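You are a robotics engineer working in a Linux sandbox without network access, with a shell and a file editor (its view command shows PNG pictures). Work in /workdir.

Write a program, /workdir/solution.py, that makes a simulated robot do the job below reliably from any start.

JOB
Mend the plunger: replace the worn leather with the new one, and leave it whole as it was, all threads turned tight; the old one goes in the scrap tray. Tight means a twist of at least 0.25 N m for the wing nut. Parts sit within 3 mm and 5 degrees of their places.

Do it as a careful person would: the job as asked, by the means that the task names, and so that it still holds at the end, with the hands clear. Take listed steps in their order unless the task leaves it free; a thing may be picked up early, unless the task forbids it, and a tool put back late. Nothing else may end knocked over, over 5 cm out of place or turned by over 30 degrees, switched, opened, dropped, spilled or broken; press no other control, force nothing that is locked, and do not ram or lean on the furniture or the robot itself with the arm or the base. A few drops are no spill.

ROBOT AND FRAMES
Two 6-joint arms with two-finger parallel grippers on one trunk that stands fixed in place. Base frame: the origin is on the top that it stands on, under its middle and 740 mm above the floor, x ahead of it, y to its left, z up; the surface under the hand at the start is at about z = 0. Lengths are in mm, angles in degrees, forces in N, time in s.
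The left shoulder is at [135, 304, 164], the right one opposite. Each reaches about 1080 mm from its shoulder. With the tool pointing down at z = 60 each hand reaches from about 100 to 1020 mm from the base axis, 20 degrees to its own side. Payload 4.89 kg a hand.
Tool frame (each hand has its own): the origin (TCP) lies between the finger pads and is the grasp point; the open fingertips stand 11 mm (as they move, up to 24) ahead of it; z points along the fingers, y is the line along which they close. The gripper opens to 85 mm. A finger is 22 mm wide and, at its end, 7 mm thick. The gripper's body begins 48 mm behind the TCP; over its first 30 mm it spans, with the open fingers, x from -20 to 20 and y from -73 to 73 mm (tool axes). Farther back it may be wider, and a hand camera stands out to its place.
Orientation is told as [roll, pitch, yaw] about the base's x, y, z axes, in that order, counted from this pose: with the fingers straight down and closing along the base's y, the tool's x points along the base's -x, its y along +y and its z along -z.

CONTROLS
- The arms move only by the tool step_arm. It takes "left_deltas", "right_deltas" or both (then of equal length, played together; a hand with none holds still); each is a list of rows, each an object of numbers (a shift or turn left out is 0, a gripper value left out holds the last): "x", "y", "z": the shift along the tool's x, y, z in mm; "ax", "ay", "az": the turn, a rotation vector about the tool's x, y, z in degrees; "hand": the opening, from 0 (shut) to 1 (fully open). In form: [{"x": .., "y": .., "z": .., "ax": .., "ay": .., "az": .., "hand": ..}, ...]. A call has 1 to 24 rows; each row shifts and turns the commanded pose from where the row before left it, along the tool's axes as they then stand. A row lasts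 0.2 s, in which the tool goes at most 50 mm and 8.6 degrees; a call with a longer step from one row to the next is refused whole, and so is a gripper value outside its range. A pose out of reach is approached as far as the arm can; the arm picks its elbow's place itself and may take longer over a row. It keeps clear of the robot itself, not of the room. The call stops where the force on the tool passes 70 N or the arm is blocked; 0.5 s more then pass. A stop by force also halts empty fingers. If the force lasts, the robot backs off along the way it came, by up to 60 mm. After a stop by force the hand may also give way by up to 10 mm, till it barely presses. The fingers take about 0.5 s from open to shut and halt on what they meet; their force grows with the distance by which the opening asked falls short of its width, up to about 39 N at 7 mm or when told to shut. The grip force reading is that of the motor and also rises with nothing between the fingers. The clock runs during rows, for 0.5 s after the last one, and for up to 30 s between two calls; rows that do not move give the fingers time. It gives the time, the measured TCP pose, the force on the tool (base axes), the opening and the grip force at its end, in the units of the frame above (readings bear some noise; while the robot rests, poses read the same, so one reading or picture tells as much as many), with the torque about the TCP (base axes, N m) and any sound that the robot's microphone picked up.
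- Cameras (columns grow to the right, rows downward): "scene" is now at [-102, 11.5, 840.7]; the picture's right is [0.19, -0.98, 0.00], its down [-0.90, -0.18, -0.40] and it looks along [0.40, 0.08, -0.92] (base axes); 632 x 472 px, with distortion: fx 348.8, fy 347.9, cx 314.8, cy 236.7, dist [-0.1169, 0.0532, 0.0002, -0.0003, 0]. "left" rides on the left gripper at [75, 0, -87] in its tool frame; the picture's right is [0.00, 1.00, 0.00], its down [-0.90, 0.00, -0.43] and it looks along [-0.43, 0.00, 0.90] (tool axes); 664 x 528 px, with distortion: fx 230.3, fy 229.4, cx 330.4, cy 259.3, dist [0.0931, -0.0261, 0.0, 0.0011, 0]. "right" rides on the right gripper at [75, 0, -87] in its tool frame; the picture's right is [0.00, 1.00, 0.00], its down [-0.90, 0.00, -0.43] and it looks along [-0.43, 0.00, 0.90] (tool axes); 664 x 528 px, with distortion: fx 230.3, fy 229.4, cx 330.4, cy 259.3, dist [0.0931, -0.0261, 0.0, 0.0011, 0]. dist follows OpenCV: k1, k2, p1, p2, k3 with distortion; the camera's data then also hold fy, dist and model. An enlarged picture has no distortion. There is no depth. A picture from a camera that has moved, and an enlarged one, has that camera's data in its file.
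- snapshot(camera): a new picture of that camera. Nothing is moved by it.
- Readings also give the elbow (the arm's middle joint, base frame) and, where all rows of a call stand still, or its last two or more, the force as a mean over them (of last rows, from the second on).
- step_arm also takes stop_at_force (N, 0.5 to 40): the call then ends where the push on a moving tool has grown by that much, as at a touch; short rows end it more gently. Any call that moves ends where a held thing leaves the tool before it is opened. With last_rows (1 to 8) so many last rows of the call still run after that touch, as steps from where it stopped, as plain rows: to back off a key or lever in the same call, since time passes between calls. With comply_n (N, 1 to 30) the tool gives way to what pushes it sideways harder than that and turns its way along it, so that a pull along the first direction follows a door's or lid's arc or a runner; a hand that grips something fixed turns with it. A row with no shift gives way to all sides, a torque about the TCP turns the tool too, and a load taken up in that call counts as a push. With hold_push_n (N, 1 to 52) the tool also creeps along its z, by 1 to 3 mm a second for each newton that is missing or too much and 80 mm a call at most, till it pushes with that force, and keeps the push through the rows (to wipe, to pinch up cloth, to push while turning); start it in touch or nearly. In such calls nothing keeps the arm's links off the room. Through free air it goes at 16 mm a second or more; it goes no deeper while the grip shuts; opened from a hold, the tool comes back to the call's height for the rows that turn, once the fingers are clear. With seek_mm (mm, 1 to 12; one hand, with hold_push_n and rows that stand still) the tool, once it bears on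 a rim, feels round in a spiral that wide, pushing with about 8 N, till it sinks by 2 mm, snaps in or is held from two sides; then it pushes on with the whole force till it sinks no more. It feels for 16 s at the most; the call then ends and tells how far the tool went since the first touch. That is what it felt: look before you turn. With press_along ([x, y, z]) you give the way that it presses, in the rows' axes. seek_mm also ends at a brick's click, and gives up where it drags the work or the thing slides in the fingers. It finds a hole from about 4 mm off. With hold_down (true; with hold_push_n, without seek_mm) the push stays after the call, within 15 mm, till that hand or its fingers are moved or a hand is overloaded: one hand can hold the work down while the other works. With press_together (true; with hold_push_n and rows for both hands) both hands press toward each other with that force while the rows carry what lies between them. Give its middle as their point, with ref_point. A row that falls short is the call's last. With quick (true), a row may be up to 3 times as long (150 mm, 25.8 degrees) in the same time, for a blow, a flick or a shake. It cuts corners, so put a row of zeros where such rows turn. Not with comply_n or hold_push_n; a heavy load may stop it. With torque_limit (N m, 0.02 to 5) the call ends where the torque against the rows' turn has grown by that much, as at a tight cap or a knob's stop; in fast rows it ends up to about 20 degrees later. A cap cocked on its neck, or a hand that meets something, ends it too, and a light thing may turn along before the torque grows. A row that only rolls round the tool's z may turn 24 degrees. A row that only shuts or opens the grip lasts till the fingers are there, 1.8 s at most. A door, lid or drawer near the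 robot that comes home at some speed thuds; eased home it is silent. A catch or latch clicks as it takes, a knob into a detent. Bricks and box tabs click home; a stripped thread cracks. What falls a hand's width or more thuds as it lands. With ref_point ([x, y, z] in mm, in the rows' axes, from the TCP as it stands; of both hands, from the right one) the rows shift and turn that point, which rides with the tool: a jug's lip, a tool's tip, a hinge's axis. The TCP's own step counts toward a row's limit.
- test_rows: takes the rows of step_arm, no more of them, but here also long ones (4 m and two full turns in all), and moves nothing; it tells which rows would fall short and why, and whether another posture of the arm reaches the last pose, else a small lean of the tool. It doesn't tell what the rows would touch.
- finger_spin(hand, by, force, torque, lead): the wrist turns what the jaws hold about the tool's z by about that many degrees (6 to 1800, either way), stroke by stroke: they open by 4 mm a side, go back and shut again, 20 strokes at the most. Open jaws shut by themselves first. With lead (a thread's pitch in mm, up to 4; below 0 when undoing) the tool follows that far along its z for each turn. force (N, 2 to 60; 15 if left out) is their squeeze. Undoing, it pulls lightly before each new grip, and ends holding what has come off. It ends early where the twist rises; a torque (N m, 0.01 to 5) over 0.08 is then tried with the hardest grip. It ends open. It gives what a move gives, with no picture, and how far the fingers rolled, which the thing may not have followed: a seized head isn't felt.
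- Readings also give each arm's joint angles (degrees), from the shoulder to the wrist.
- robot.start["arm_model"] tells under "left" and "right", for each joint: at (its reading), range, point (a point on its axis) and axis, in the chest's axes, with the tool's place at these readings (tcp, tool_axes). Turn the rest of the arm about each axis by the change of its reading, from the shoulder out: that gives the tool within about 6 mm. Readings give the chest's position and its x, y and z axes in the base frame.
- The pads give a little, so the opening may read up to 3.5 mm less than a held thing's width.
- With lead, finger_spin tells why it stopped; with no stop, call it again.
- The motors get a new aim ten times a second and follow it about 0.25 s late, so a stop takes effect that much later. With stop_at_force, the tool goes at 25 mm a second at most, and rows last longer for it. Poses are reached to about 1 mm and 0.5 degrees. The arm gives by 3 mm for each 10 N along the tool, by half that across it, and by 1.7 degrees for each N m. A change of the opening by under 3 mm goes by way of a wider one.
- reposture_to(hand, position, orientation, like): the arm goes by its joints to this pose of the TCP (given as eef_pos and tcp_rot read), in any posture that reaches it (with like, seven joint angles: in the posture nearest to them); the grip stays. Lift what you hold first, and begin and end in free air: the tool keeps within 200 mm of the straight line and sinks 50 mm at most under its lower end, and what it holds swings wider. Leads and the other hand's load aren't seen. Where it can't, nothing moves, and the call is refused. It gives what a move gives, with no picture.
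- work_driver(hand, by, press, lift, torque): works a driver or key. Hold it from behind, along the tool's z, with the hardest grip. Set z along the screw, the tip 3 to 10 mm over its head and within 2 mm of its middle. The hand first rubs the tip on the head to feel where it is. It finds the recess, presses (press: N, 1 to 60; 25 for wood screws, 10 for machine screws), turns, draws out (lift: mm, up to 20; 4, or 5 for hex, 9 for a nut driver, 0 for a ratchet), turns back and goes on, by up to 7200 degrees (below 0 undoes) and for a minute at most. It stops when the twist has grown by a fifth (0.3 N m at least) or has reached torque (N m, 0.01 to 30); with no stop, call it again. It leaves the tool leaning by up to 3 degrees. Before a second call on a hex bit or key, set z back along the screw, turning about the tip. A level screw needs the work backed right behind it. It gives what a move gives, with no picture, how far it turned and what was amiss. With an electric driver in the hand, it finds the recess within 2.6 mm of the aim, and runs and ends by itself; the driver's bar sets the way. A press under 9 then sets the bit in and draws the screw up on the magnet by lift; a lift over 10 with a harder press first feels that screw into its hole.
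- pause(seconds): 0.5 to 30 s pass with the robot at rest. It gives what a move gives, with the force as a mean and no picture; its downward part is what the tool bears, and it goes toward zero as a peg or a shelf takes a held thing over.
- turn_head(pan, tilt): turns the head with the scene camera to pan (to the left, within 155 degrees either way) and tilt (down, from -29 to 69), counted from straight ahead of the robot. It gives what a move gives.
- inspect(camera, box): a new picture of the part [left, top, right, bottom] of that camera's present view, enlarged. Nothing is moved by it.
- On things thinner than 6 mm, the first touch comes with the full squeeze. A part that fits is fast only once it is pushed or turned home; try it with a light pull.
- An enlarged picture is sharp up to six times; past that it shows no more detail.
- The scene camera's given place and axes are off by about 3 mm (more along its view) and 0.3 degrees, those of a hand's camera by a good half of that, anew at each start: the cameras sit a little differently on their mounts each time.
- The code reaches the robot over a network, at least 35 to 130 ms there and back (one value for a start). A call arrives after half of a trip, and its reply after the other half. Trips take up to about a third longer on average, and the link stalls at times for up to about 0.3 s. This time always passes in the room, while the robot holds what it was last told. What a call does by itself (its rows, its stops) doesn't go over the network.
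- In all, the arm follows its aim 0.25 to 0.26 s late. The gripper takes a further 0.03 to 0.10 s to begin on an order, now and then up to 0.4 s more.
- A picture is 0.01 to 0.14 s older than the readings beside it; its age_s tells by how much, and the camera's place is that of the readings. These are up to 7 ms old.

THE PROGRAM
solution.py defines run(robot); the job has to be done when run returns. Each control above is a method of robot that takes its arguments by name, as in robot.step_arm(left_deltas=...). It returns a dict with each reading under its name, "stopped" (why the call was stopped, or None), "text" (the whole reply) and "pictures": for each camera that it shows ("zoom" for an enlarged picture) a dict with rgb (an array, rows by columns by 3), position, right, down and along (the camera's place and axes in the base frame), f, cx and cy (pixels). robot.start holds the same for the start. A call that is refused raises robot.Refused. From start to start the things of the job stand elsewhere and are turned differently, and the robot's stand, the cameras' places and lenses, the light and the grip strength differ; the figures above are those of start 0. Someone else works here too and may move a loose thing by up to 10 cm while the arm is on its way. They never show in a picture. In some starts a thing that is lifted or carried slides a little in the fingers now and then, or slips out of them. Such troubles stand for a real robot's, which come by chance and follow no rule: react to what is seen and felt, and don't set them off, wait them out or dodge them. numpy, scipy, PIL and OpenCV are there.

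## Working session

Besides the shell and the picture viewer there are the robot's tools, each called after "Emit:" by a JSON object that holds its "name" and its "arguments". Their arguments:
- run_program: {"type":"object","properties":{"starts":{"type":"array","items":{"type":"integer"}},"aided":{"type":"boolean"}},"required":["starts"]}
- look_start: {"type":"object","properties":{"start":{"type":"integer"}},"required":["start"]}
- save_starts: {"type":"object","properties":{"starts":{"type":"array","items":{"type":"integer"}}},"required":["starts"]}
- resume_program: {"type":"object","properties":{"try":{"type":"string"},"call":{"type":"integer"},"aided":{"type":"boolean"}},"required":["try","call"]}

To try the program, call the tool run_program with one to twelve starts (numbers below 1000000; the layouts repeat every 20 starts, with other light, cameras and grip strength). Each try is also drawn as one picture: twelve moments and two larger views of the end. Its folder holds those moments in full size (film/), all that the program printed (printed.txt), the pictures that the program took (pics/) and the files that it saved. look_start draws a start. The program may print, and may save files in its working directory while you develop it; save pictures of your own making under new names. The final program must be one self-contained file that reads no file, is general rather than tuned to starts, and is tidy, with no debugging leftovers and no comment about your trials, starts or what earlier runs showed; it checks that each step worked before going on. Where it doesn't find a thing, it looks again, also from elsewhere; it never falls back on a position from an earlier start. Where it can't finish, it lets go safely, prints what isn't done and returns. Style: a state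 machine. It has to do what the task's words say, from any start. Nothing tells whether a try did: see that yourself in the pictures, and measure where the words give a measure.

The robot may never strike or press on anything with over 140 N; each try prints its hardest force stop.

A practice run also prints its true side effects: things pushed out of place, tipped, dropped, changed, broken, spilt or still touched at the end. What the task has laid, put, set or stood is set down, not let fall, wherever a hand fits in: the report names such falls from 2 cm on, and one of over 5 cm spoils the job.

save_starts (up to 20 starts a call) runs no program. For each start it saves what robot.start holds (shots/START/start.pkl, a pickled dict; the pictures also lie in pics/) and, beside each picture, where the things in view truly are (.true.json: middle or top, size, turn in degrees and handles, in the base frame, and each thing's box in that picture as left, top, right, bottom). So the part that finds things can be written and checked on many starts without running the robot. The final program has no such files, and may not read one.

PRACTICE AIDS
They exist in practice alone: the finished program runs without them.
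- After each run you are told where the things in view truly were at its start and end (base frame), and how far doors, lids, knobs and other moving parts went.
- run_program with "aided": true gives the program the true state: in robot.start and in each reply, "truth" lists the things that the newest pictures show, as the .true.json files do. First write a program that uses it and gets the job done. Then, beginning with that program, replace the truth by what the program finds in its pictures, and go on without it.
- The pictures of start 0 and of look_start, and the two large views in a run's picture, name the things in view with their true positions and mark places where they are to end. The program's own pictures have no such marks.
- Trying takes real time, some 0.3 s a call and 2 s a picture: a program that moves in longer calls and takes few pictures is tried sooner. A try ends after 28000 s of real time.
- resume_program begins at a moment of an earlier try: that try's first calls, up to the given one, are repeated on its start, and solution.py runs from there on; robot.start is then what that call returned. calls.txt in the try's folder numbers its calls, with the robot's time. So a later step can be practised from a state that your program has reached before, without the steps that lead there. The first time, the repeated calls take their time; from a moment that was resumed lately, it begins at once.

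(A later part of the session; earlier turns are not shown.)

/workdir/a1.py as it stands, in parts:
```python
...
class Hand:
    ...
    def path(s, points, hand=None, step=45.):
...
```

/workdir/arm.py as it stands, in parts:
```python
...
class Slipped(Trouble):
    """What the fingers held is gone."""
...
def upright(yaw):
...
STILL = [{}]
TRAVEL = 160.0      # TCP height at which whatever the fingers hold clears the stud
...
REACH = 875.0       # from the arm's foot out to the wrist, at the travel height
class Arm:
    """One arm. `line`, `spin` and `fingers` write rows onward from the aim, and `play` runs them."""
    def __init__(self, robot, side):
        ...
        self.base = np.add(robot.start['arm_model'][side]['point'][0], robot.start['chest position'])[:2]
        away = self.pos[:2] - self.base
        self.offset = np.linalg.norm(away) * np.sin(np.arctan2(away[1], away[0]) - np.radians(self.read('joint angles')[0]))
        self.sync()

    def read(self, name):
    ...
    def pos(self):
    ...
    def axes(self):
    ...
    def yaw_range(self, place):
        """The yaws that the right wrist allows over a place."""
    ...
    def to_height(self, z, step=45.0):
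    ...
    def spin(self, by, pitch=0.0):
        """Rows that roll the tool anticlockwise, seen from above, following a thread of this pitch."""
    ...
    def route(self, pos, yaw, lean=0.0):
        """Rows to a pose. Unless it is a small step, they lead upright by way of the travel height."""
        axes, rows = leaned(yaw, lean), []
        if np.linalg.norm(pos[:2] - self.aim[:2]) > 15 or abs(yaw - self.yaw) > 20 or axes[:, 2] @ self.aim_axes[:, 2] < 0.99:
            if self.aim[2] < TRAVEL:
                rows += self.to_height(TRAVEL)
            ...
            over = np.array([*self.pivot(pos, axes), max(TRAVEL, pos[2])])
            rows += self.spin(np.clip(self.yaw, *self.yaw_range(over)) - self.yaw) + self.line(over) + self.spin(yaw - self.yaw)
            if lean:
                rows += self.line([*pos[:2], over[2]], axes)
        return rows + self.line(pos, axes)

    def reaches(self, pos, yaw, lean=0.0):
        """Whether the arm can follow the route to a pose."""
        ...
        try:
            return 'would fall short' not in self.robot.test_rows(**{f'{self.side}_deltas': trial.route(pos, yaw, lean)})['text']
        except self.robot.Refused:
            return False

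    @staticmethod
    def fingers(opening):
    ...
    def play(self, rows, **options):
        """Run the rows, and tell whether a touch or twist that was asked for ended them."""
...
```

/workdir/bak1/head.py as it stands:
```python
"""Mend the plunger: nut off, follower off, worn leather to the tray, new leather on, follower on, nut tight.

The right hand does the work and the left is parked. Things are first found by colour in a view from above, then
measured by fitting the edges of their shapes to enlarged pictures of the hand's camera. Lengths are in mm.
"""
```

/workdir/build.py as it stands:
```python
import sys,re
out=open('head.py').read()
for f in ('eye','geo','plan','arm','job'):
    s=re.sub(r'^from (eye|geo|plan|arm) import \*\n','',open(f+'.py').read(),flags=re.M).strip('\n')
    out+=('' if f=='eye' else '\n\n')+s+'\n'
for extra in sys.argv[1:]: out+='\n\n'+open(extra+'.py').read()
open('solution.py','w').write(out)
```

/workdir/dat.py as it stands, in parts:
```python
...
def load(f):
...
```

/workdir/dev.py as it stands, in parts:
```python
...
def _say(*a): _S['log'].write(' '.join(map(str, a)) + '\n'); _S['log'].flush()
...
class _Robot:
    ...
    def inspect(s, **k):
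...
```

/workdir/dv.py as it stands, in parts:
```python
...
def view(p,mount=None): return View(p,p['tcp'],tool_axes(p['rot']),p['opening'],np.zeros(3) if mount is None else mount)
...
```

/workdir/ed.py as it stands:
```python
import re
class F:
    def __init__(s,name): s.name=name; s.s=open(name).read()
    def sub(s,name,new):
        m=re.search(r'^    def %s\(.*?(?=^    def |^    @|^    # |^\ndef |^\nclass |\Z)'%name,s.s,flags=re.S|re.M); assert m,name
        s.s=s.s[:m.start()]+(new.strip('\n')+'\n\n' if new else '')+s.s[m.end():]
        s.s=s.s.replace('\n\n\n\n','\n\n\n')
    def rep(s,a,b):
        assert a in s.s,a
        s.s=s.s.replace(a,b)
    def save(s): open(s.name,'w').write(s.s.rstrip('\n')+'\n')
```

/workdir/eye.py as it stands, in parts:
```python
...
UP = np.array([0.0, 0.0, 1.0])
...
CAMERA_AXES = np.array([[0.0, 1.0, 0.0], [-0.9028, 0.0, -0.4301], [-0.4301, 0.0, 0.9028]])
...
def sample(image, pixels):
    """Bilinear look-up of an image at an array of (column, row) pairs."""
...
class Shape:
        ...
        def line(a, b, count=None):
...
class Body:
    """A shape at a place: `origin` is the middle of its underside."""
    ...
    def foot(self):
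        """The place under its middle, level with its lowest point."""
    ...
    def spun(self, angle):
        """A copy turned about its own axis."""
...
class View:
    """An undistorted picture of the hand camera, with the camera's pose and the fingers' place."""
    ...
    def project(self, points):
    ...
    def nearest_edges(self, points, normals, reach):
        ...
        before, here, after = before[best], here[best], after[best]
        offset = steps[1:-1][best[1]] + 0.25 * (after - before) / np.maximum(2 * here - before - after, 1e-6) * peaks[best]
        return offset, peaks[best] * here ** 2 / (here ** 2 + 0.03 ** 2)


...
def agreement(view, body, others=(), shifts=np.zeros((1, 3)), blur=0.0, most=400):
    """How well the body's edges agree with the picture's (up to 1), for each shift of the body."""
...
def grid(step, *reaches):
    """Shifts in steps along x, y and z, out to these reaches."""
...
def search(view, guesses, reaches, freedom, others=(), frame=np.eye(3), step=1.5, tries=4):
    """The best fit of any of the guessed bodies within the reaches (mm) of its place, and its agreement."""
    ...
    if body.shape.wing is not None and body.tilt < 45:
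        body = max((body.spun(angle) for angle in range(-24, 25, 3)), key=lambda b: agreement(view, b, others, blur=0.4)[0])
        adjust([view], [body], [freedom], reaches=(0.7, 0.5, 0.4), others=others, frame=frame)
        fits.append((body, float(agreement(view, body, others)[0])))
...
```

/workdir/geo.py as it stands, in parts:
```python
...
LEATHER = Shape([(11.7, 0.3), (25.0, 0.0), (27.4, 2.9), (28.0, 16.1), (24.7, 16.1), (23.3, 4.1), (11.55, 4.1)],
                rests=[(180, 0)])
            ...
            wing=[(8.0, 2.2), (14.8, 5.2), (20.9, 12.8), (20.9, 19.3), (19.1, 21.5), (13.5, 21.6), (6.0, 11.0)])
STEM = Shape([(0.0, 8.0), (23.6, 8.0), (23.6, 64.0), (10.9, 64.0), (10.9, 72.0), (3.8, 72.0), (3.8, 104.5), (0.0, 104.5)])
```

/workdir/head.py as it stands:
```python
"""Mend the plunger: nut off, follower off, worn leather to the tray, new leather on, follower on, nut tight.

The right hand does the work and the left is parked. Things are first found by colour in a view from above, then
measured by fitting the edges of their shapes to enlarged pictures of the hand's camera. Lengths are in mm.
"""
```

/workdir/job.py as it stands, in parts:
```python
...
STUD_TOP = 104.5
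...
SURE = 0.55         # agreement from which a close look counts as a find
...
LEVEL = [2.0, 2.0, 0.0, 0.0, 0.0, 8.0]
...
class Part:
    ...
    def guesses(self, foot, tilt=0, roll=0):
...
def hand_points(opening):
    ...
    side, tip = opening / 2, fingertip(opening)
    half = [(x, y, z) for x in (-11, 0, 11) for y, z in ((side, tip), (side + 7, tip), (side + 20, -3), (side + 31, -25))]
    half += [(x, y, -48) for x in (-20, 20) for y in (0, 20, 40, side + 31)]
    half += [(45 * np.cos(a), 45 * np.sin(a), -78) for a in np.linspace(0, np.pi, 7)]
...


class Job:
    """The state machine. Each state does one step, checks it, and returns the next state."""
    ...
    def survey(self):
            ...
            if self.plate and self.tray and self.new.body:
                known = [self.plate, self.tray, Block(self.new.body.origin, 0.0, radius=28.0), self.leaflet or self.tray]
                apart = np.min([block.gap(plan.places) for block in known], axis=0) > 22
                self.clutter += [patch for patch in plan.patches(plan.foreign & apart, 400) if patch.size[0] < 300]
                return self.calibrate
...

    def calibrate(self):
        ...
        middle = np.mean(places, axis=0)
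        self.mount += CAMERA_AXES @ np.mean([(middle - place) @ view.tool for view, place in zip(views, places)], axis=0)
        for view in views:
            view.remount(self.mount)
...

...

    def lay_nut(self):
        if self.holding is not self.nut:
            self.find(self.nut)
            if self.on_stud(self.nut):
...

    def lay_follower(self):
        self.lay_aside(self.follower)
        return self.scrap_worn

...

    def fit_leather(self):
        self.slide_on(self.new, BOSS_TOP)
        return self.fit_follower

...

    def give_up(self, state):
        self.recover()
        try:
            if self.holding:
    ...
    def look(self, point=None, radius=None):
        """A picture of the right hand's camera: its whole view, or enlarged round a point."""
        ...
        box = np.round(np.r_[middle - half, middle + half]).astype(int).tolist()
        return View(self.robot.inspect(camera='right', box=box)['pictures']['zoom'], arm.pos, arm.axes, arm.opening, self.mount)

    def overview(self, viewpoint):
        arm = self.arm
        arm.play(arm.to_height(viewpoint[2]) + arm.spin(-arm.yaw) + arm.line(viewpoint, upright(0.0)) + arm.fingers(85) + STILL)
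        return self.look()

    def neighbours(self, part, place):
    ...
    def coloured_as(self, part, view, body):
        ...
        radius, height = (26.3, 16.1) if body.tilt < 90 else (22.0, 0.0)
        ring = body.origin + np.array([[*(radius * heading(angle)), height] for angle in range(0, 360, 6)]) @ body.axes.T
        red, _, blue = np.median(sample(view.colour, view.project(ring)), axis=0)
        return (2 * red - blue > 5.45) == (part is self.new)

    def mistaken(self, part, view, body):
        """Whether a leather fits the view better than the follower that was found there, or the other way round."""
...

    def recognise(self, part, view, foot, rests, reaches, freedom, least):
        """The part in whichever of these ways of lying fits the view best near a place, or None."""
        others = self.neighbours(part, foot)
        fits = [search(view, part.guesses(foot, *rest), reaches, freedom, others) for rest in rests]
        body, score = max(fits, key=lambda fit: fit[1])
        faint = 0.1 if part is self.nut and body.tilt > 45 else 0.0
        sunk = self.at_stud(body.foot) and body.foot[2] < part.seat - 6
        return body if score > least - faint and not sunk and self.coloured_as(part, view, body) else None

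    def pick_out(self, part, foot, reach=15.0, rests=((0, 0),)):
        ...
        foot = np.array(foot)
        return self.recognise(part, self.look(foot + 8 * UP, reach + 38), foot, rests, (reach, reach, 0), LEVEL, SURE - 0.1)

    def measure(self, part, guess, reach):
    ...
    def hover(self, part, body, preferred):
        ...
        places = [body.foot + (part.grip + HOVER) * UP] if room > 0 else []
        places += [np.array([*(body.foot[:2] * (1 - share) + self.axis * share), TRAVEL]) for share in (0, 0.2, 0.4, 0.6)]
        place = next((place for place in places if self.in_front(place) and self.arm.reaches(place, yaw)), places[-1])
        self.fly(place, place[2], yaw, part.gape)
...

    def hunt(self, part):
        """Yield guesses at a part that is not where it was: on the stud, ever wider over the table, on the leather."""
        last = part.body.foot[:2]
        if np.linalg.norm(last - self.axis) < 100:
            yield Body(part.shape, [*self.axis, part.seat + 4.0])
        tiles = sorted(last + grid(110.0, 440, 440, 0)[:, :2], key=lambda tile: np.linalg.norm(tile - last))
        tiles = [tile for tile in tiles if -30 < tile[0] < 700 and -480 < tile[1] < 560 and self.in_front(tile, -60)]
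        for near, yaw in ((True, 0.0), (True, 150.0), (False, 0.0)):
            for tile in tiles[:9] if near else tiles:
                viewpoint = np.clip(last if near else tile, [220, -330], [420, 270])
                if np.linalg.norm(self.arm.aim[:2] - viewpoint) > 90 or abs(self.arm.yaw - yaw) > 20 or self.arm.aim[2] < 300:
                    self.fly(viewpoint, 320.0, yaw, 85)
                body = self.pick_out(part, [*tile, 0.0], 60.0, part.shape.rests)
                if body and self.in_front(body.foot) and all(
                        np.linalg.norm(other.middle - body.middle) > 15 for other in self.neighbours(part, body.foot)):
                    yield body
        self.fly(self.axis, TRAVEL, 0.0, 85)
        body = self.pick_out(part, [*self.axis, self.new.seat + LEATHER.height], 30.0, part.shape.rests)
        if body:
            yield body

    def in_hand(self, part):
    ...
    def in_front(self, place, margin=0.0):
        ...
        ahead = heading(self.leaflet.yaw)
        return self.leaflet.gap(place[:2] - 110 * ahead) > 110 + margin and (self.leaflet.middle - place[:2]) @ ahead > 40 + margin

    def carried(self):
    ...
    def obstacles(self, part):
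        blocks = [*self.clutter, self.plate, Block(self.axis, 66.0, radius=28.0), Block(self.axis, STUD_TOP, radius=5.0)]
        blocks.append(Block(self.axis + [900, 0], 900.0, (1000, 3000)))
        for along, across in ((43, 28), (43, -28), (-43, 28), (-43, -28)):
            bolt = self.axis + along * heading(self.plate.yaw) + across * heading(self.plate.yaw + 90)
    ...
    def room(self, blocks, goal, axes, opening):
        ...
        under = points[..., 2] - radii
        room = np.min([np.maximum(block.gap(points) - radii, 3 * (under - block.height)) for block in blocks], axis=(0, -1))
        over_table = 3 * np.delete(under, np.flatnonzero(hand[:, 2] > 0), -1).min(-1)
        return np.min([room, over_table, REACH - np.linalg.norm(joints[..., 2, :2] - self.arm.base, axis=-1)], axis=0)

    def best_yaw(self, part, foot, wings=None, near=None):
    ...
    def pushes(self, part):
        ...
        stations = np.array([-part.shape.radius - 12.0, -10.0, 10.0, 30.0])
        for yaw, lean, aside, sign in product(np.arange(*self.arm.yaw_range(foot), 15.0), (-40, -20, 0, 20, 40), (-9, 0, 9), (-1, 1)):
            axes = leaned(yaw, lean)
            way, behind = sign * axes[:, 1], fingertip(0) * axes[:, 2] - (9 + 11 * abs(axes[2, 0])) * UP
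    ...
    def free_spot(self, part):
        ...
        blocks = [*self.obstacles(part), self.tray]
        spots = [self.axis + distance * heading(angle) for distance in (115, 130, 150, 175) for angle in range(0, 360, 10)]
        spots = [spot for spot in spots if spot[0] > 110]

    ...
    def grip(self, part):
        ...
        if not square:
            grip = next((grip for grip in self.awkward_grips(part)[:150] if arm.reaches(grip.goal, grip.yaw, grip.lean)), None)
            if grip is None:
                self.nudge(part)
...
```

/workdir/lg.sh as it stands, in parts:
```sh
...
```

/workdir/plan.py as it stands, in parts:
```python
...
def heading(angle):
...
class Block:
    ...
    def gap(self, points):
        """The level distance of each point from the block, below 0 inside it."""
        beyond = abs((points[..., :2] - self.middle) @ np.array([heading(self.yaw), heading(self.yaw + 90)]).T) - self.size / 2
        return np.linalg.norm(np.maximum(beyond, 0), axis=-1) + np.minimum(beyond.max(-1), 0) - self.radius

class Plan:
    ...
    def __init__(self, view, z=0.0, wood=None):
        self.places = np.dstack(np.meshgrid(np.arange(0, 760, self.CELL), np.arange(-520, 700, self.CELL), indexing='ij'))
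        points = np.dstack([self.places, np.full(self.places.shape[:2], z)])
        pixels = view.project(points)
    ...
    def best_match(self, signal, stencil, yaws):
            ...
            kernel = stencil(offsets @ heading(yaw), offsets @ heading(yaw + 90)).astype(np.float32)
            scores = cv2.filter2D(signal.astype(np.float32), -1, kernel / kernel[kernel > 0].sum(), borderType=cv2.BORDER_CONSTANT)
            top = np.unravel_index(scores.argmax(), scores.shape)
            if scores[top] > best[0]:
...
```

```bash
cd /workdir && python - <<'E'
from ed import *
f=F('eye.py')
f.rep("""        offset = steps[1:-1][best[1]] + 0.25 * (after - before) / np.maximum(2 * here - before - after, 1e-6) * peaks[best]
        return offset, peaks[best]""","""        between = 0.25 * (after - before) / np.maximum(2 * here - before - after, 1e-6)
        return steps[1:-1][best[1]] + between * peaks[best], peaks[best]""")
f.rep("""        body = max((body.spun(angle) for angle in range(-24, 25, 3)), key=lambda b: agreement(view, b, others, blur=0.4)[0])
""","""        spun = [body.spun(angle) for angle in range(-24, 25, 3)]
        body = max(spun, key=lambda guess: agreement(view, guess, others, blur=0.4)[0])
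""")
f.save()
f=F('geo.py')
f.rep("(3.8, 72.0), (3.8, 104.5), (0.0, 104.5)])","(3.8, 72.0), (3.8, 104.5),\n              (0.0, 104.5)])")
f.save()
f=F('plan.py')
f.rep("""        beyond = abs((points[..., :2] - self.middle) @ np.array([heading(self.yaw), heading(self.yaw + 90)]).T) - self.size / 2
""","""        axes = np.c_[heading(self.yaw), heading(self.yaw + 90)]
        beyond = abs((points[..., :2] - self.middle) @ axes) - self.size / 2
""")
f.rep("""        self.places = np.dstack(np.meshgrid(np.arange(0, 760, self.CELL), np.arange(-520, 700, self.CELL), indexing='ij'))
""","""        xs, ys = np.arange(0, 760, self.CELL), np.arange(-520, 700, self.CELL)
        self.places = np.dstack(np.meshgrid(xs, ys, indexing='ij'))
""")
f.rep("""            scores = cv2.filter2D(signal.astype(np.float32), -1, kernel / kernel[kernel > 0].sum(), borderType=cv2.BORDER_CONSTANT)
""","""            kernel /= kernel[kernel > 0].sum()
            scores = cv2.filter2D(signal.astype(np.float32), -1, kernel, borderType=cv2.BORDER_CONSTANT)
""")
f.save()
f=F('arm.py')
f.rep("""        away = self.pos[:2] - self.base
        self.offset = np.linalg.norm(away) * np.sin(np.arctan2(away[1], away[0]) - np.radians(self.read('joint angles')[0]))
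""","""        self.offset = (self.pos[:2] - self.base) @ heading(self.read('joint angles')[0] + 90)
""")
f.rep("""        if np.linalg.norm(pos[:2] - self.aim[:2]) > 15 or abs(yaw - self.yaw) > 20 or axes[:, 2] @ self.aim_axes[:, 2] < 0.99:
""","""        far = np.linalg.norm(pos[:2] - self.aim[:2]) > 15
        if far or abs(yaw - self.yaw) > 20 or axes[:, 2] @ self.aim_axes[:, 2] < 0.99:
""")
f.rep("""            rows += self.spin(np.clip(self.yaw, *self.yaw_range(over)) - self.yaw) + self.line(over) + self.spin(yaw - self.yaw)
""","""            rows += self.spin(np.clip(self.yaw, *self.yaw_range(over)) - self.yaw)
            rows += self.line(over) + self.spin(yaw - self.yaw)
""")
f.rep("""            return 'would fall short' not in self.robot.test_rows(**{f'{self.side}_deltas': trial.route(pos, yaw, lean)})['text']
        except self.robot.Refused:
            return False
""","""            reply = self.robot.test_rows(**{f'{self.side}_deltas': trial.route(pos, yaw, lean)})
        except self.robot.Refused:
            return False
        return 'would fall short' not in reply['text']
""")
f.save()
f=F('job.py')
f.rep("""    half = [(x, y, z) for x in (-11, 0, 11) for y, z in ((side, tip), (side + 7, tip), (side + 20, -3), (side + 31, -25))]
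""","""    finger = [(side, tip), (side + 7, tip), (side + 20, -3), (side + 31, -25)]
    half = [(x, y, z) for x in (-11, 0, 11) for y, z in finger]
""")
f.rep("""                known = [self.plate, self.tray, Block(self.new.body.origin, 0.0, radius=28.0), self.leaflet or self.tray]
                apart = np.min([block.gap(plan.places) for block in known], axis=0) > 22
""","""                known = [self.plate, self.tray, self.leaflet, Block(self.new.body.origin, 0.0, radius=28.0)]
                apart = np.min([block.gap(plan.places) for block in known if block], axis=0) > 22
""")
f.rep("""        self.mount += CAMERA_AXES @ np.mean([(middle - place) @ view.tool for view, place in zip(views, places)], axis=0)
""","""        errors = [(middle - place) @ view.tool for view, place in zip(views, places)]
        self.mount += CAMERA_AXES @ np.mean(errors, axis=0)
""")
f.rep("""        return View(self.robot.inspect(camera='right', box=box)['pictures']['zoom'], arm.pos, arm.axes, arm.opening, self.mount)
""","""        picture = self.robot.inspect(camera='right', box=box)['pictures']['zoom']
        return View(picture, arm.pos, arm.axes, arm.opening, self.mount)
""")
f.rep("""        arm.play(arm.to_height(viewpoint[2]) + arm.spin(-arm.yaw) + arm.line(viewpoint, upright(0.0)) + arm.fingers(85) + STILL)
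""","""        rows = arm.to_height(viewpoint[2]) + arm.spin(-arm.yaw) + arm.line(viewpoint, upright(0.0))
        arm.play(rows + arm.fingers(85) + STILL)
""")
f.rep("""        ring = body.origin + np.array([[*(radius * heading(angle)), height] for angle in range(0, 360, 6)]) @ body.axes.T
        red, _, blue = np.median(sample(view.colour, view.project(ring)), axis=0)
""","""        ring = np.array([[*(radius * heading(angle)), height] for angle in range(0, 360, 6)])
        red, _, blue = np.median(sample(view.colour, view.project(body.origin + ring @ body.axes.T)), axis=0)
""")
f.rep("""        return self.recognise(part, self.look(foot + 8 * UP, reach + 38), foot, rests, (reach, reach, 0), LEVEL, SURE - 0.1)
""","""        view = self.look(foot + 8 * UP, reach + 38)
        return self.recognise(part, view, foot, rests, (reach, reach, 0), LEVEL, SURE - 0.1)
""")
f.rep("""        places += [np.array([*(body.foot[:2] * (1 - share) + self.axis * share), TRAVEL]) for share in (0, 0.2, 0.4, 0.6)]
""","""        places += [np.r_[body.foot[:2] * (1 - share) + self.axis * share, TRAVEL] for share in (0, 0.2, 0.4, 0.6)]
""")
f.rep("""        last = part.body.foot[:2]
""","""        arm, last = self.arm, part.body.foot[:2]
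""")
f.rep("if np.linalg.norm(self.arm.aim[:2] - viewpoint) > 90 or abs(self.arm.yaw - yaw) > 20 or self.arm.aim[2] < 300:","if np.linalg.norm(arm.aim[:2] - viewpoint) > 90 or abs(arm.yaw - yaw) > 20 or arm.aim[2] < 300:")
f.rep("""        return self.leaflet.gap(place[:2] - 110 * ahead) > 110 + margin and (self.leaflet.middle - place[:2]) @ ahead > 40 + margin
""","""        clear = self.leaflet.gap(place[:2] - 110 * ahead) > 110 + margin
        return clear and (self.leaflet.middle - place[:2]) @ ahead > 40 + margin
""")
f.rep("""        blocks = [*self.clutter, self.plate, Block(self.axis, 66.0, radius=28.0), Block(self.axis, STUD_TOP, radius=5.0)]
        blocks.append(Block(self.axis + [900, 0], 900.0, (1000, 3000)))
""","""        \"\"\"Blocks for everything but a part that the hand must keep clear of.\"\"\"
        stem, stud = Block(self.axis, 66.0, radius=28.0), Block(self.axis, STUD_TOP, radius=5.0)
        beyond = Block(self.axis + [900, 0], 900.0, (1000, 3000))
        blocks = [*self.clutter, self.plate, stem, stud, beyond]
""")
f.rep("""        room = np.min([np.maximum(block.gap(points) - radii, 3 * (under - block.height)) for block in blocks], axis=(0, -1))
        over_table = 3 * np.delete(under, np.flatnonzero(hand[:, 2] > 0), -1).min(-1)
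        return np.min([room, over_table, REACH - np.linalg.norm(joints[..., 2, :2] - self.arm.base, axis=-1)], axis=0)
""","""        gaps = [np.maximum(block.gap(points) - radii, 3 * (under - block.height)).min(-1) for block in blocks]
        over_table = 3 * np.delete(under, np.flatnonzero(hand[:, 2] > 0), -1).min(-1)
        return np.min([*gaps, over_table, REACH - np.linalg.norm(joints[..., 2, :2] - self.arm.base, axis=-1)], axis=0)
""")
f.rep("""        for yaw, lean, aside, sign in product(np.arange(*self.arm.yaw_range(foot), 15.0), (-40, -20, 0, 20, 40), (-9, 0, 9), (-1, 1)):
""","""        yaws = np.arange(*self.arm.yaw_range(foot), 15.0)
        for yaw, lean, aside, sign in product(yaws, range(-40, 41, 20), (-9, 0, 9), (-1, 1)):
""")
f.rep("""        spots = [self.axis + distance * heading(angle) for distance in (115, 130, 150, 175) for angle in range(0, 360, 10)]
""","""        spots = [self.axis + out * heading(angle) for out in (115, 130, 150, 175) for angle in range(0, 360, 10)]
""")
f.rep("""            grip = next((grip for grip in self.awkward_grips(part)[:150] if arm.reaches(grip.goal, grip.yaw, grip.lean)), None)
""","""            grips = self.awkward_grips(part)[:150]
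            grip = next((grip for grip in grips if arm.reaches(grip.goal, grip.yaw, grip.lean)), None)
""")
# short docstrings for the few states and helpers that have none
f.rep("    def lay_nut(self):\n","    def lay_nut(self):\n        \"\"\"Set the loose nut down on the table.\"\"\"\n")
f.rep("    def lay_follower(self):\n","    def lay_follower(self):\n        \"\"\"Lift the follower off and set it down on the table.\"\"\"\n")
f.rep("    def fit_leather(self):\n","    def fit_leather(self):\n        \"\"\"Put the new leather over the boss, open side up as the worn one was.\"\"\"\n")
f.rep("    def give_up(self, state):\n","    def give_up(self, state):\n        \"\"\"Set down what the hand holds, get clear, and tell what is left to do.\"\"\"\n")
f.save()
E
python build.py; awk 'length>120{print FNR": "$0}' solution.py | cut -c1-200; python - <<'E'
import pickle,numpy as np,sys
sys.path.insert(0,'/workdir')
import solution as s, sol_v2 as o
class R:
    def __init__(x,i): x.start=pickle.load(open(f'/workdir/shots/{i}/start.pkl','rb'))
for i in (1,4): print(s.Arm(R(i),'right').offset,o.Arm(R(i),'right').offset)
p=np.random.rand(5,3)*100; print(s.Block((3,4),5,(20,10),33,2).gap(p)-o.Block((3,4),5,(20,10),33,2).gap(p))
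E
python t17.py 2>&1 | tail -5 | cut -c1-150
cat > drop2.py <<'E'
_D = dict(n=0)
def _wrap_carry(f):
    def _g(s, place, yaw, lean=0.0):
        a, part = s.arm, s.holding
        if part is s.nut and _D['n'] < 1:
            _D['n'] += 1
            a.play(a.to_height(STUD_TOP + part.grip + 5), stop_at_force=15)
            p = np.r_[s.axis + 24 * heading(a.yaw + 90), 140]
            try: a.play(a.line(p) + STILL * 2 + a.fingers(part.width + 8) + STILL * 3 + a.fingers(0))
            except Slipped: pass
            s.look(); t = _S['truth'][part.name]
            _say('DROP', part.name, round(np.linalg.norm(t['centre'][:2] - s.axis)), t['centre'], t['yaw'], t['tilt'])
            raise Slipped('test drop')
        return f(s, place, yaw, lean)
    return _g
Job.carry = _wrap_carry(Job.carry)
def print(*a):
    _say('P', *a)
    if str(a[0]).startswith(('The', 'Not')): _bprint(str(a[0])[:30])
E
python build.py dev drop2
```

```text
133.93355743472563 133.9335574347257
133.7768638527553 133.776863852755
[0. 0. 0. 0. 0.]
  pushes 14 2.6s [(array([[216.1, 158.6,  73.1],
       [239.9, 148.8,  42.5],
       [248.6, 170. ,  42.5],
       [256.2, 188.5,  42.5],
       [263.8, 207. ,  42.5]]), np.float64(-22.329833895629577), -40)]
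```

Emit:
{"name": "run_program", "arguments": {"starts": [140,141], "aided": true}}

```text
start 140: the program ran to its end; ended at 1190 s after 463 calls; force stops 0; side effects: none; picture: runs/028_start140/film.png
truly, at the start (base frame, mm): new leather middle [317.0, 287.0, 8.0], turned -13.0 degrees; follower middle [300.0, 150.0, 81.0], turned -90.0 degrees; wing nut middle [300.0, 150.0, 105.0], turned -90.0 degrees; worn leather middle [300.0, 150.0, 72.0], turned -90.0 degrees; leaflet middle [552.0, 155.0, 133.0], turned -87.0 degrees; pump barrel middle [662.0, 580.0, 140.0], turned -55.0 degrees
truly, at the end (base frame, mm): new leather middle [301.0, 150.0, 72.0], turned -15.0 degrees; follower middle [300.0, 150.0, 81.0], turned -94.0 degrees; wing nut middle [300.0, 150.0, 105.0], turned 115.0 degrees; worn leather middle [264.0, -117.0, 12.0], turned -90.0 degrees; scrap tray top [265.0, -115.0, 4.0], turned -115.0 degrees; scrap tray middle [265.0, -115.0, 11.0], turned -115.0 degrees; woven grip middle [110.0, -170.0, 28.0], turned -77.0 degrees; leaflet middle [552.0, 155.0, 133.0], turned -87.0 degrees
The plunger is mended and the

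start 141: the program ran to its end; ended at 1785 s after 656 calls; force stops 0; side effects: none; picture: runs/028_start141/film.png
truly, at the start (base frame, mm): new leather middle [264.0, 137.0, 8.0], turned 153.0 degrees; follower middle [250.0, 0.0, 81.0], turned -90.0 degrees; worn leather middle [250.0, 0.0, 72.0], turned -90.0 degrees; pump barrel middle [612.0, 430.0, 140.0], turned -55.0 degrees; leaflet middle [574.0, -56.0, 133.0], turned -102.0 degrees
truly, at the end (base frame, mm): new leather middle [250.0, 0.0, 72.0], turned 139.0 degrees; follower middle [250.0, 0.0, 81.0], turned -94.0 degrees; wing nut middle [250.0, 0.0, 105.0], turned 110.0 degrees; worn leather middle [177.0, -135.0, 12.0], turned -90.0 degrees; scrap tray top [178.0, -136.0, 4.0], turned -111.0 degrees; scrap tray middle [178.0, -136.0, 11.0], turned -111.0 degrees; woven grip middle [93.0, -263.0, 28.0], turned -54.0 degrees
The plunger is mended and the
```

```bash
cd /workdir; bash lg.sh 028 | sed 's/ w \([0-9]*\)\.[0-9]*/ w\1/g' | cut -c1-1200; for s in 140 141; do grep -c 'V pick_out' runs/028_start$s/data/log.txt; grep 'V .*wing nut \[' runs/028_start$s/data/log.txt | sed 's/\.0\b//g; s/  */ /g' | sed -n 2,12p | cut -c1-120; done; grep 'V pick_out' runs/028_start141/data/log.txt | cut -d' ' -f5,6 | uniq -c
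```

```text
== runs/028_start140
DROP wing nut 25 [275, 150, 91] 89 0|G wing nut tilt 1 lean [-0.1, 0.1, -1] release 0 w41|G closed 41.9|G stood at [180.2 149.1 65.7] yaw -105 [64.7, 22.4, 0, 107.1, 129.8, 89.8, 169.4]|P The plunger is mended and the worn leather lies in the scrap tray.
== runs/028_start141
DROP wing nut 24 [226, -1, 91] 92 0|P lay_nut: there was no room to grip the wing nut|G wing nut tilt 1 lean [0, 0.2, 1.7] release -0 w41|G closed 41.8|G stood at [389.3 0.9 66.5] yaw -135 [37.4, 17.2, 0, 114.5, 131.4, 90, 172.6]|P fit_follower: the part slipped out of the fingers|P The plunger is mended and the worn leather lies in the scrap tray.
65
 V pick_out wing nut [301.7 289.9 8.5] y59 t90 true ([275, 150, 91], 89, 0)
 V pick_out wing nut [334.5 147.2 7.3] y-87 t121 true ([275, 150, 91], 89, 0)
 V pick_out wing nut [326.1 292. 7.3] y-51 t121 true ([275, 150, 91], 89, 0)
 V pick_out wing nut [292.1 179.8 7.3] y3 t121 true ([275, 150, 91], 89, 0)
 V pick_out wing nut [316.9 299.1 7.3] y10 t121 true ([275, 150, 91], 89, 0)
 V pick_out wing nut [327.1 109.2 7.3] y-130 t121 true ([275, 150, 91], 89, 0)
 V pick_out wing nut [338.7 277.7 8.5] y-109 t90 true ([275, 150, 91], 89, 0)
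 V pick_out wing nut [309.7 298.9 8.5] y40 t90 true ([275, 150, 91], 89, 0)
 V pick_out wing nut [330.8 139.8 8.5] y-109 t90 true ([275, 150, 91], 89, 0)
 V pick_out wing nut [326.1 308. 8.5] y-25 t90 true ([275, 150, 91], 89, 0)
 V pick_out wing nut [325.3 99.9 8.5] y-180 t90 true ([275, 150, 91], 89, 0)
102
 V pick_out wing nut [278.3 -19.3 7.3] y-161 t121 true ([226, -1, 91], 92, 0)
 V pick_out wing nut [233.9 -87.1 8.5] y-36 t90 true ([226, -1, 91], 92, 0)
 V pick_out wing nut [159.6 -55.2 8.5] y16 t90 true ([226, -1, 91], 92, 0)
 V pick_out wing nut [277.2 118.3 8.5] y-142 t90 true ([226, -1, 91], 92, 0)
 V pick_out wing nut [275. -16.9 8.5] y-164 t90 true ([226, -1, 91], 92, 0)
 V pick_out wing nut [ 109.2 -171.2 8.5] y69 t90 true ([226, -1, 91], 92, 0)
 V pick_out wing nut [275.2 140.5 7.3] y-61 t121 true ([226, -1, 91], 92, 0)
 V pick_out wing nut [241.6 29.3 7.3] y2 t121 true ([226, -1, 91], 92, 0)
 V pick_out wing nut [ 248. -105.1 8.5] y-111 t90 true ([226, -1, 91], 92, 0)
 V pick_out wing nut [161.3 -55. 8.5] y4 t90 true ([226, -1, 91], 92, 0)
 V pick_out wing nut [262.8 146.1 7.3] y13 t121 true ([226, -1, 91], 92, 0)
      1 worn leather
      1 new leather
     90 wing nut
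      1 follower [273.3
      1 follower None
      1 follower [
      4 follower None
      1 follower [
      1 follower [158.1
      1 worn leather
```

```bash
cd /workdir && grep -c nudge runs/028_start141/data/log.txt; grep -B3 'no room' runs/028_start141/data/log.txt | sed 's/\.0\b//g; s/  */ /g' | cut -c1-170; python build.py && cp solution.py sol_v3.py && grep -n -i -E 'open\(|pickle|truth|debug|import os|imwrite|start [0-9]|trial' solution.py
```

```text
0
 S pic69 recognise<measure<close_in<find<take<lay_aside<lay_nut [248.7 152.1 8.1] y43 t90.1 q0.52
 S pic69 recognise<measure<close_in<find<take<lay_aside<lay_nut [266.3 157.6 12.9] y-11 t118.4 q0.46
 V measure wing nut [256. 144.8 8.5] y41 t90.1 true ([226, -1, 91], 92, 0)
P lay_nut: there was no room to grip the wing nut
525:        trial = copy.copy(self)
526:        trial.stride = 10.0
528:            reply = self.robot.test_rows(**{f'{self.side}_deltas': trial.route(pos, yaw, lean)})
```

```bash
cd /workdir && python - <<'E'
from ed import *
f=F('job.py')
f.sub('hunt','''    def hunt(self, part):
        """Yield guesses at a part that is not where it was: on the stud, ever wider over the table, on the leather."""
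        arm, last, rests = self.arm, part.body.foot[:2], part.shape.rests
        if np.linalg.norm(last - self.axis) < 100:
            yield Body(part.shape, [*self.axis, part.seat + 4.0])
        tiles = sorted(last + grid(110.0, 440, 440, 0)[:, :2], key=lambda tile: np.linalg.norm(tile - last))
        tiles = [tile for tile in tiles if -30 < tile[0] < 700 and -480 < tile[1] < 560 and self.in_front(tile, -60)]
        sweeps = [(True, 0.0, rests[:1]), (True, 150.0, rests), (True, 0.0, rests), (False, 0.0, rests)]
        for near, yaw, ways in sweeps:
            for tile in tiles[:9] if near else tiles:
                viewpoint = np.clip(last if near else tile, [220, -330], [420, 270])
                if np.linalg.norm(arm.aim[:2] - viewpoint) > 90 or abs(arm.yaw - yaw) > 20 or arm.aim[2] < 300:
                    self.fly(viewpoint, 320.0, yaw, 85)
                body = self.pick_out(part, [*tile, 0.0], 60.0, ways)
                if body and self.in_front(body.foot):
                    yield body
        self.fly(self.axis, TRAVEL, 0.0, 85)
        body = self.pick_out(part, [*self.axis, self.new.seat + LEATHER.height], 30.0, rests)
        if body:
            yield body
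''')
f.sub('recognise','''    def recognise(self, part, view, foot, rests, reaches, freedom, least):
        """The part in whichever of these ways of lying fits the view best near a place, or None."""
        others = self.neighbours(part, foot)
        fits = [search(view, part.guesses(foot, *rest), reaches, freedom, others) for rest in rests]
        body, score = max(fits, key=lambda fit: fit[1])
        faint = 0.1 if part is self.nut and body.tilt > 45 else 0.0
        return body if score > least - faint and self.possible(part, body) and self.coloured_as(part, view, body) else None
''')
f.rep('''    def mistaken(self''','''    def possible(self, part, body):
        """Whether a fit is neither sunk into the plunger nor inside a part that lies on the table."""
        if self.at_stud(body.foot):
            return body.foot[2] > part.seat - 6
        lying = [other.body for other in self.parts if other is not part and other.body and not other.lost]
        return not any(other.foot[2] < 12 and np.linalg.norm(other.middle - body.middle) < other.shape.radius for other in lying)

    def mistaken(self''')
f.save()
E
grep -n "def possible" -A8 job.py; grep -n "def neighbours" -A6 job.py
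```

```text
382:    def possible(self, part, body):
383-        """Whether a fit is neither sunk into the plunger nor inside a part that lies on the table."""
384-        if self.at_stud(body.foot):
385-            return body.foot[2] > part.seat - 6
386-        lying = [other.body for other in self.parts if other is not part and other.body and not other.lost]
387-        return not any(other.foot[2] < 12 and np.linalg.norm(other.middle - body.middle) < other.shape.radius for other in lying)
388-
389-    def mistaken(self, part, view, body):
390-        """Whether a leather fits the view better than the follower that was found there, or the other way round."""
367:    def neighbours(self, part, place):
368-        """The bodies that may hide some of a part at this place."""
369-        bodies = [other.body for other in self.parts if other is not part and other is not self.holding and other.body]
370-        bodies += [] if self.axis is None else [Body(STEM, [*self.axis, 0.0])]
371-        return [body for body in bodies if np.linalg.norm(body.origin[:2] - place[:2]) < 60]
372-
373-    def coloured_as(self, part, view, body):
```

```bash
cd /workdir && python - <<'E'
from ed import *
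f=F('job.py')
f.rep("""        lying = [other.body for other in self.parts if other is not part and other.body and not other.lost]
        return not any(other.foot[2] < 12 and np.linalg.norm(other.middle - body.middle) < other.shape.radius for other in lying)
""","""        others = [other.body for other in self.parts if other is not part and other.body and not other.lost]
        return all(other.foot[2] > 12 or np.linalg.norm(other.middle - body.middle) > other.shape.radius
                   for other in others)
""")
f.rep("""        return body if score > least - faint and self.possible(part, body) and self.coloured_as(part, view, body) else None
""","""        found = score > least - faint and self.possible(part, body) and self.coloured_as(part, view, body)
        return body if found else None
""")
f.save()
f=F('arm.py')
f.rep("""        trial = copy.copy(self)
        trial.stride = 10.0
""","""        double = copy.copy(self)
        double.stride = 10.0
""")
f.rep("trial.route","double.route")
f.save()
E
python build.py && cp solution.py sol_v3.py; awk 'length>120{print FNR": "$0}' solution.py; python -c "import solution"; wc -l solution.py
```

```text
1414 solution.py
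```

Emit:
{"name": "run_program", "arguments": {"starts": [200,201,202,203,204,205,206,207,208,209]}}

```text
start 200: the program ran to its end; ended at 412 s after 251 calls; force stops 0; side effects: none; picture: runs/029_start200/film.png
truly, at the start (base frame, mm): new leather middle [317.0, 287.0, 8.0], turned -13.0 degrees; follower middle [300.0, 150.0, 81.0], turned -90.0 degrees; wing nut middle [300.0, 150.0, 105.0], turned -90.0 degrees; worn leather middle [300.0, 150.0, 72.0], turned -90.0 degrees; scrap tray top [265.0, -115.0, 4.0], turned -115.0 degrees; leaflet middle [552.0, 155.0, 133.0], turned -87.0 degrees; pump barrel middle [662.0, 580.0, 140.0], turned -55.0 degrees
truly, at the end (base frame, mm): new leather middle [300.0, 149.0, 72.0], turned -16.0 degrees; follower middle [301.0, 150.0, 81.0], turned -94.0 degrees; wing nut middle [300.0, 150.0, 105.0], turned 117.0 degrees; worn leather middle [268.0, -117.0, 12.0], turned -90.0 degrees; scrap tray top [265.0, -115.0, 4.0], turned -115.0 degrees; scrap tray middle [265.0, -115.0, 11.0], turned -115.0 degrees; woven grip middle [110.0, -170.0, 28.0], turned -77.0 degrees; leaflet middle [552.0, 155.0, 133.0], turned -87.0 degrees
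The plunger is mended and the worn leather lies in the scrap tray.

start 201: the program ran to its end; ended at 446 s after 259 calls; force stops 0; side effects: none; picture: runs/029_start201/film.png
truly, at the start (base frame, mm): new leather middle [264.0, 137.0, 8.0], turned 153.0 degrees; follower middle [250.0, 0.0, 81.0], turned -90.0 degrees; wing nut middle [250.0, 0.0, 105.0], turned -90.0 degrees; worn leather middle [250.0, 0.0, 72.0], turned -90.0 degrees; scrap tray top [178.0, -136.0, 4.0], turned -111.0 degrees; pump barrel middle [612.0, 430.0, 140.0], turned -55.0 degrees; leaflet middle [574.0, -56.0, 133.0], turned -102.0 degrees
truly, at the end (base frame, mm): new leather middle [250.0, 0.0, 72.0], turned 150.0 degrees; follower middle [250.0, 0.0, 81.0], turned -96.0 degrees; wing nut middle [250.0, 0.0, 105.0], turned 111.0 degrees; worn leather middle [181.0, -137.0, 12.0], turned -90.0 degrees; scrap tray top [178.0, -136.0, 4.0], turned -111.0 degrees; scrap tray middle [178.0, -136.0, 11.0], turned -111.0 degrees; woven grip middle [93.0, -263.0, 28.0], turned -54.0 degrees
The plunger is mended and the worn leather lies in the scrap tray.

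start 202: the program ran to its end; ended at 683 s after 363 calls; force stops 0; side effects: none; picture: runs/029_start202/film.png
truly, at the start (base frame, mm): new leather middle [122.0, 126.0, 8.0], turned 6.0 degrees; follower middle [200.0, 0.0, 81.0], turned -90.0 degrees; worn leather middle [200.0, 0.0, 72.0], turned -90.0 degrees; leaflet middle [473.0, 85.0, 133.0], turned -80.0 degrees; pump barrel middle [562.0, 430.0, 140.0], turned -55.0 degrees
truly, at the end (base frame, mm): new leather middle [199.0, 0.0, 72.0], turned 4.0 degrees; follower middle [200.0, -1.0, 81.0], turned 113.0 degrees; wing nut middle [200.0, 0.0, 105.0], turned 116.0 degrees; worn leather middle [277.0, -270.0, 12.0], turned -90.0 degrees; scrap tray top [278.0, -271.0, 4.0], turned -69.0 degrees; scrap tray middle [278.0, -271.0, 11.0], turned -69.0 degrees; woven grip middle [3.0, -311.0, 28.0], turned -64.0 degrees
lay_follower: the part slipped out of the fingers
lay_follower: the part slipped out of the fingers
The plunger is mended and the worn leather lies in the scrap tray.

start 203: the program ran to its end; ended at 435 s after 254 calls; force stops 0; side effects: none; picture: runs/029_start203/film.png
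truly, at the start (base frame, mm): new leather middle [282.0, 34.0, 8.0], turned 23.0 degrees; scrap tray top [220.0, -160.0, 4.0], turned -95.0 degrees; leaflet middle [546.0, 44.0, 133.0], turned -74.0 degrees; pump barrel middle [562.0, 480.0, 140.0], turned -55.0 degrees
truly, at the end (base frame, mm): new leather middle [200.0, 50.0, 72.0], turned 23.0 degrees; follower middle [200.0, 50.0, 81.0], turned -98.0 degrees; wing nut middle [200.0, 50.0, 105.0], turned -56.0 degrees; worn leather middle [223.0, -163.0, 12.0], turned -90.0 degrees; scrap tray top [220.0, -160.0, 4.0], turned -95.0 degrees; scrap tray middle [220.0, -160.0, 11.0], turned -95.0 degrees; woven grip middle [10.0, -270.0, 28.0], turned -77.0 degrees; leaflet middle [546.0, 44.0, 133.0], turned -74.0 degrees
The plunger is mended and the worn leather lies in the scrap tray.

start 204: the program ran to its end; ended at 417 s after 252 calls; force stops 0; side effects: none; picture: runs/029_start204/film.png
truly, at the start (base frame, mm): new leather middle [354.0, 318.0, 8.0], turned 145.0 degrees; follower middle [300.0, 150.0, 81.0], turned -90.0 degrees; wing nut middle [300.0, 150.0, 105.0], turned -90.0 degrees; worn leather middle [300.0, 150.0, 72.0], turned -90.0 degrees; scrap tray top [251.0, -24.0, 4.0], turned -58.0 degrees; leaflet middle [595.0, 58.0, 133.0], turned -106.0 degrees; pump barrel middle [662.0, 580.0, 140.0], turned -55.0 degrees; scrap tray middle [251.0, -24.0, 11.0], turned -58.0 degrees
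truly, at the end (base frame, mm): new leather middle [301.0, 150.0, 72.0], turned 143.0 degrees; follower middle [300.0, 150.0, 81.0], turned -94.0 degrees; wing nut middle [300.0, 150.0, 105.0], turned 136.0 degrees; worn leather middle [252.0, -25.0, 12.0], turned -80.0 degrees; scrap tray top [251.0, -24.0, 4.0], turned -58.0 degrees; scrap tray middle [251.0, -24.0, 11.0], turned -58.0 degrees; woven grip middle [110.0, -170.0, 28.0], turned -77.0 degrees; leaflet middle [595.0, 58.0, 133.0], turned -106.0 degrees
The plunger is mended and the worn leather lies in the scrap tray.

start 205: the program ran to its end; ended at 425 s after 251 calls; force stops 0; side effects: none; picture: runs/029_start205/film.png
truly, at the start (base frame, mm): new leather middle [260.0, 250.0, 8.0], turned -178.0 degrees; follower middle [250.0, 100.0, 81.0], turned -90.0 degrees; wing nut middle [250.0, 100.0, 105.0], turned -90.0 degrees; worn leather middle [250.0, 100.0, 72.0], turned -90.0 degrees; scrap tray top [334.0, -115.0, 4.0], turned -59.0 degrees; pump barrel middle [612.0, 530.0, 140.0], turned -55.0 degrees; leaflet middle [597.0, 106.0, 133.0], turned -107.0 degrees; scrap tray middle [334.0, -115.0, 11.0], turned -59.0 degrees
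truly, at the end (base frame, mm): new leather middle [250.0, 101.0, 72.0], turned -180.0 degrees; follower middle [250.0, 100.0, 81.0], turned -94.0 degrees; wing nut middle [250.0, 100.0, 105.0], turned 117.0 degrees; worn leather middle [335.0, -114.0, 12.0], turned -90.0 degrees; scrap tray top [334.0, -115.0, 4.0], turned -59.0 degrees; scrap tray middle [334.0, -115.0, 11.0], turned -59.0 degrees; leaflet middle [597.0, 106.0, 133.0], turned -107.0 degrees; woven grip middle [60.0, -220.0, 28.0], turned -77.0 degrees
The plunger is mended and the worn leather lies in the scrap tray.

start 206: the program ran to its end; ended at 418 s after 239 calls; force stops 0; side effects: none; picture: runs/029_start206/film.png
truly, at the start (base frame, mm): new leather middle [243.0, 346.0, 8.0], turned -78.0 degrees; follower middle [300.0, 100.0, 81.0], turned -90.0 degrees; wing nut middle [300.0, 100.0, 105.0], turned -90.0 degrees; worn leather middle [300.0, 100.0, 72.0], turned -90.0 degrees; scrap tray top [291.0, -105.0, 4.0], turned -115.0 degrees; pump barrel middle [662.0, 530.0, 140.0], turned -55.0 degrees; leaflet middle [515.0, 122.0, 133.0], turned -90.0 degrees; scrap tray middle [291.0, -105.0, 11.0], turned -115.0 degrees
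truly, at the end (base frame, mm): new leather middle [300.0, 100.0, 72.0], turned -81.0 degrees; follower middle [300.0, 100.0, 81.0], turned -94.0 degrees; wing nut middle [300.0, 100.0, 105.0], turned 111.0 degrees; worn leather middle [292.0, -108.0, 12.0], turned -90.0 degrees; scrap tray top [291.0, -105.0, 4.0], turned -115.0 degrees; scrap tray middle [291.0, -105.0, 11.0], turned -115.0 degrees; woven grip middle [110.0, -220.0, 28.0], turned -77.0 degrees; leaflet middle [515.0, 122.0, 133.0], turned -90.0 degrees
The plunger is mended and the worn leather lies in the scrap tray.

start 207: the program ran to its end; ended at 442 s after 260 calls; force stops 0; side effects: none; picture: runs/029_start207/film.png
truly, at the start (base frame, mm): new leather middle [325.0, 174.0, 8.0], turned -163.0 degrees; follower middle [300.0, 0.0, 81.0], turned -90.0 degrees; wing nut middle [300.0, 0.0, 105.0], turned -90.0 degrees; worn leather middle [300.0, 0.0, 72.0], turned -90.0 degrees; scrap tray top [370.0, -153.0, 4.0], turned -64.0 degrees; leaflet middle [620.0, -78.0, 133.0], turned -104.0 degrees; pump barrel middle [662.0, 430.0, 140.0], turned -55.0 degrees; scrap tray middle [370.0, -153.0, 11.0], turned -64.0 degrees
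truly, at the end (base frame, mm): new leather middle [300.0, 0.0, 72.0], turned -167.0 degrees; follower middle [300.0, 1.0, 81.0], turned -94.0 degrees; wing nut middle [300.0, 0.0, 105.0], turned -70.0 degrees; worn leather middle [372.0, -155.0, 12.0], turned -90.0 degrees; scrap tray top [371.0, -153.0, 4.0], turned -64.0 degrees; scrap tray middle [371.0, -153.0, 11.0], turned -64.0 degrees; leaflet middle [620.0, -78.0, 133.0], turned -104.0 degrees; woven grip middle [116.0, -310.0, 28.0], turned -68.0 degrees
start_nut: the wing nut met the plunger too early
The plunger is mended and the worn leather lies in the scrap tray.

start 208: the program ran to its end; ended at 405 s after 244 calls; force stops 0; side effects: none; picture: runs/029_start208/film.png
truly, at the start (base frame, mm): new leather middle [484.0, 18.0, 8.0], turned 67.0 degrees; follower middle [300.0, 0.0, 81.0], turned -90.0 degrees; wing nut middle [300.0, 0.0, 105.0], turned -90.0 degrees; worn leather middle [300.0, 0.0, 72.0], turned -90.0 degrees; scrap tray top [286.0, -215.0, 4.0], turned -105.0 degrees; pump barrel middle [662.0, 430.0, 140.0], turned -55.0 degrees; leaflet middle [679.0, 5.0, 133.0], turned -82.0 degrees
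truly, at the end (base frame, mm): new leather middle [300.0, 0.0, 72.0], turned 57.0 degrees; follower middle [300.0, 0.0, 81.0], turned -94.0 degrees; wing nut middle [300.0, 0.0, 105.0], turned 103.0 degrees; worn leather middle [291.0, -218.0, 12.0], turned -90.0 degrees; scrap tray top [286.0, -215.0, 4.0], turned -105.0 degrees; scrap tray middle [286.0, -215.0, 11.0], turned -105.0 degrees; woven grip middle [116.0, -310.0, 28.0], turned -68.0 degrees
The plunger is mended and the worn leather lies in the scrap tray.

start 209: the program ran to its end; ended at 466 s after 281 calls; force stops 0; side effects: none; picture: runs/029_start209/film.png
truly, at the start (base frame, mm): new leather middle [390.0, 358.0, 8.0], turned -19.0 degrees; follower middle [300.0, 150.0, 81.0], turned -90.0 degrees; wing nut middle [300.0, 150.0, 105.0], turned -90.0 degrees; worn leather middle [300.0, 150.0, 72.0], turned -90.0 degrees; scrap tray top [261.0, -22.0, 4.0], turned -123.0 degrees; pump barrel middle [662.0, 580.0, 140.0], turned -55.0 degrees; leaflet middle [597.0, 79.0, 133.0], turned -100.0 degrees; scrap tray middle [261.0, -22.0, 11.0], turned -123.0 degrees
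truly, at the end (base frame, mm): new leather middle [300.0, 149.0, 72.0], turned -44.0 degrees; follower middle [300.0, 150.0, 81.0], turned -94.0 degrees; wing nut middle [300.0, 150.0, 105.0], turned -61.0 degrees; worn leather middle [264.0, -25.0, 12.0], turned -90.0 degrees; scrap tray top [261.0, -22.0, 4.0], turned -123.0 degrees; scrap tray middle [261.0, -22.0, 11.0], turned -123.0 degrees; woven grip middle [110.0, -170.0, 28.0], turned -77.0 degrees; leaflet middle [597.0, 79.0, 133.0], turned -100.0 degrees
The plunger is mended and the worn leather lies in the scrap tray.
```

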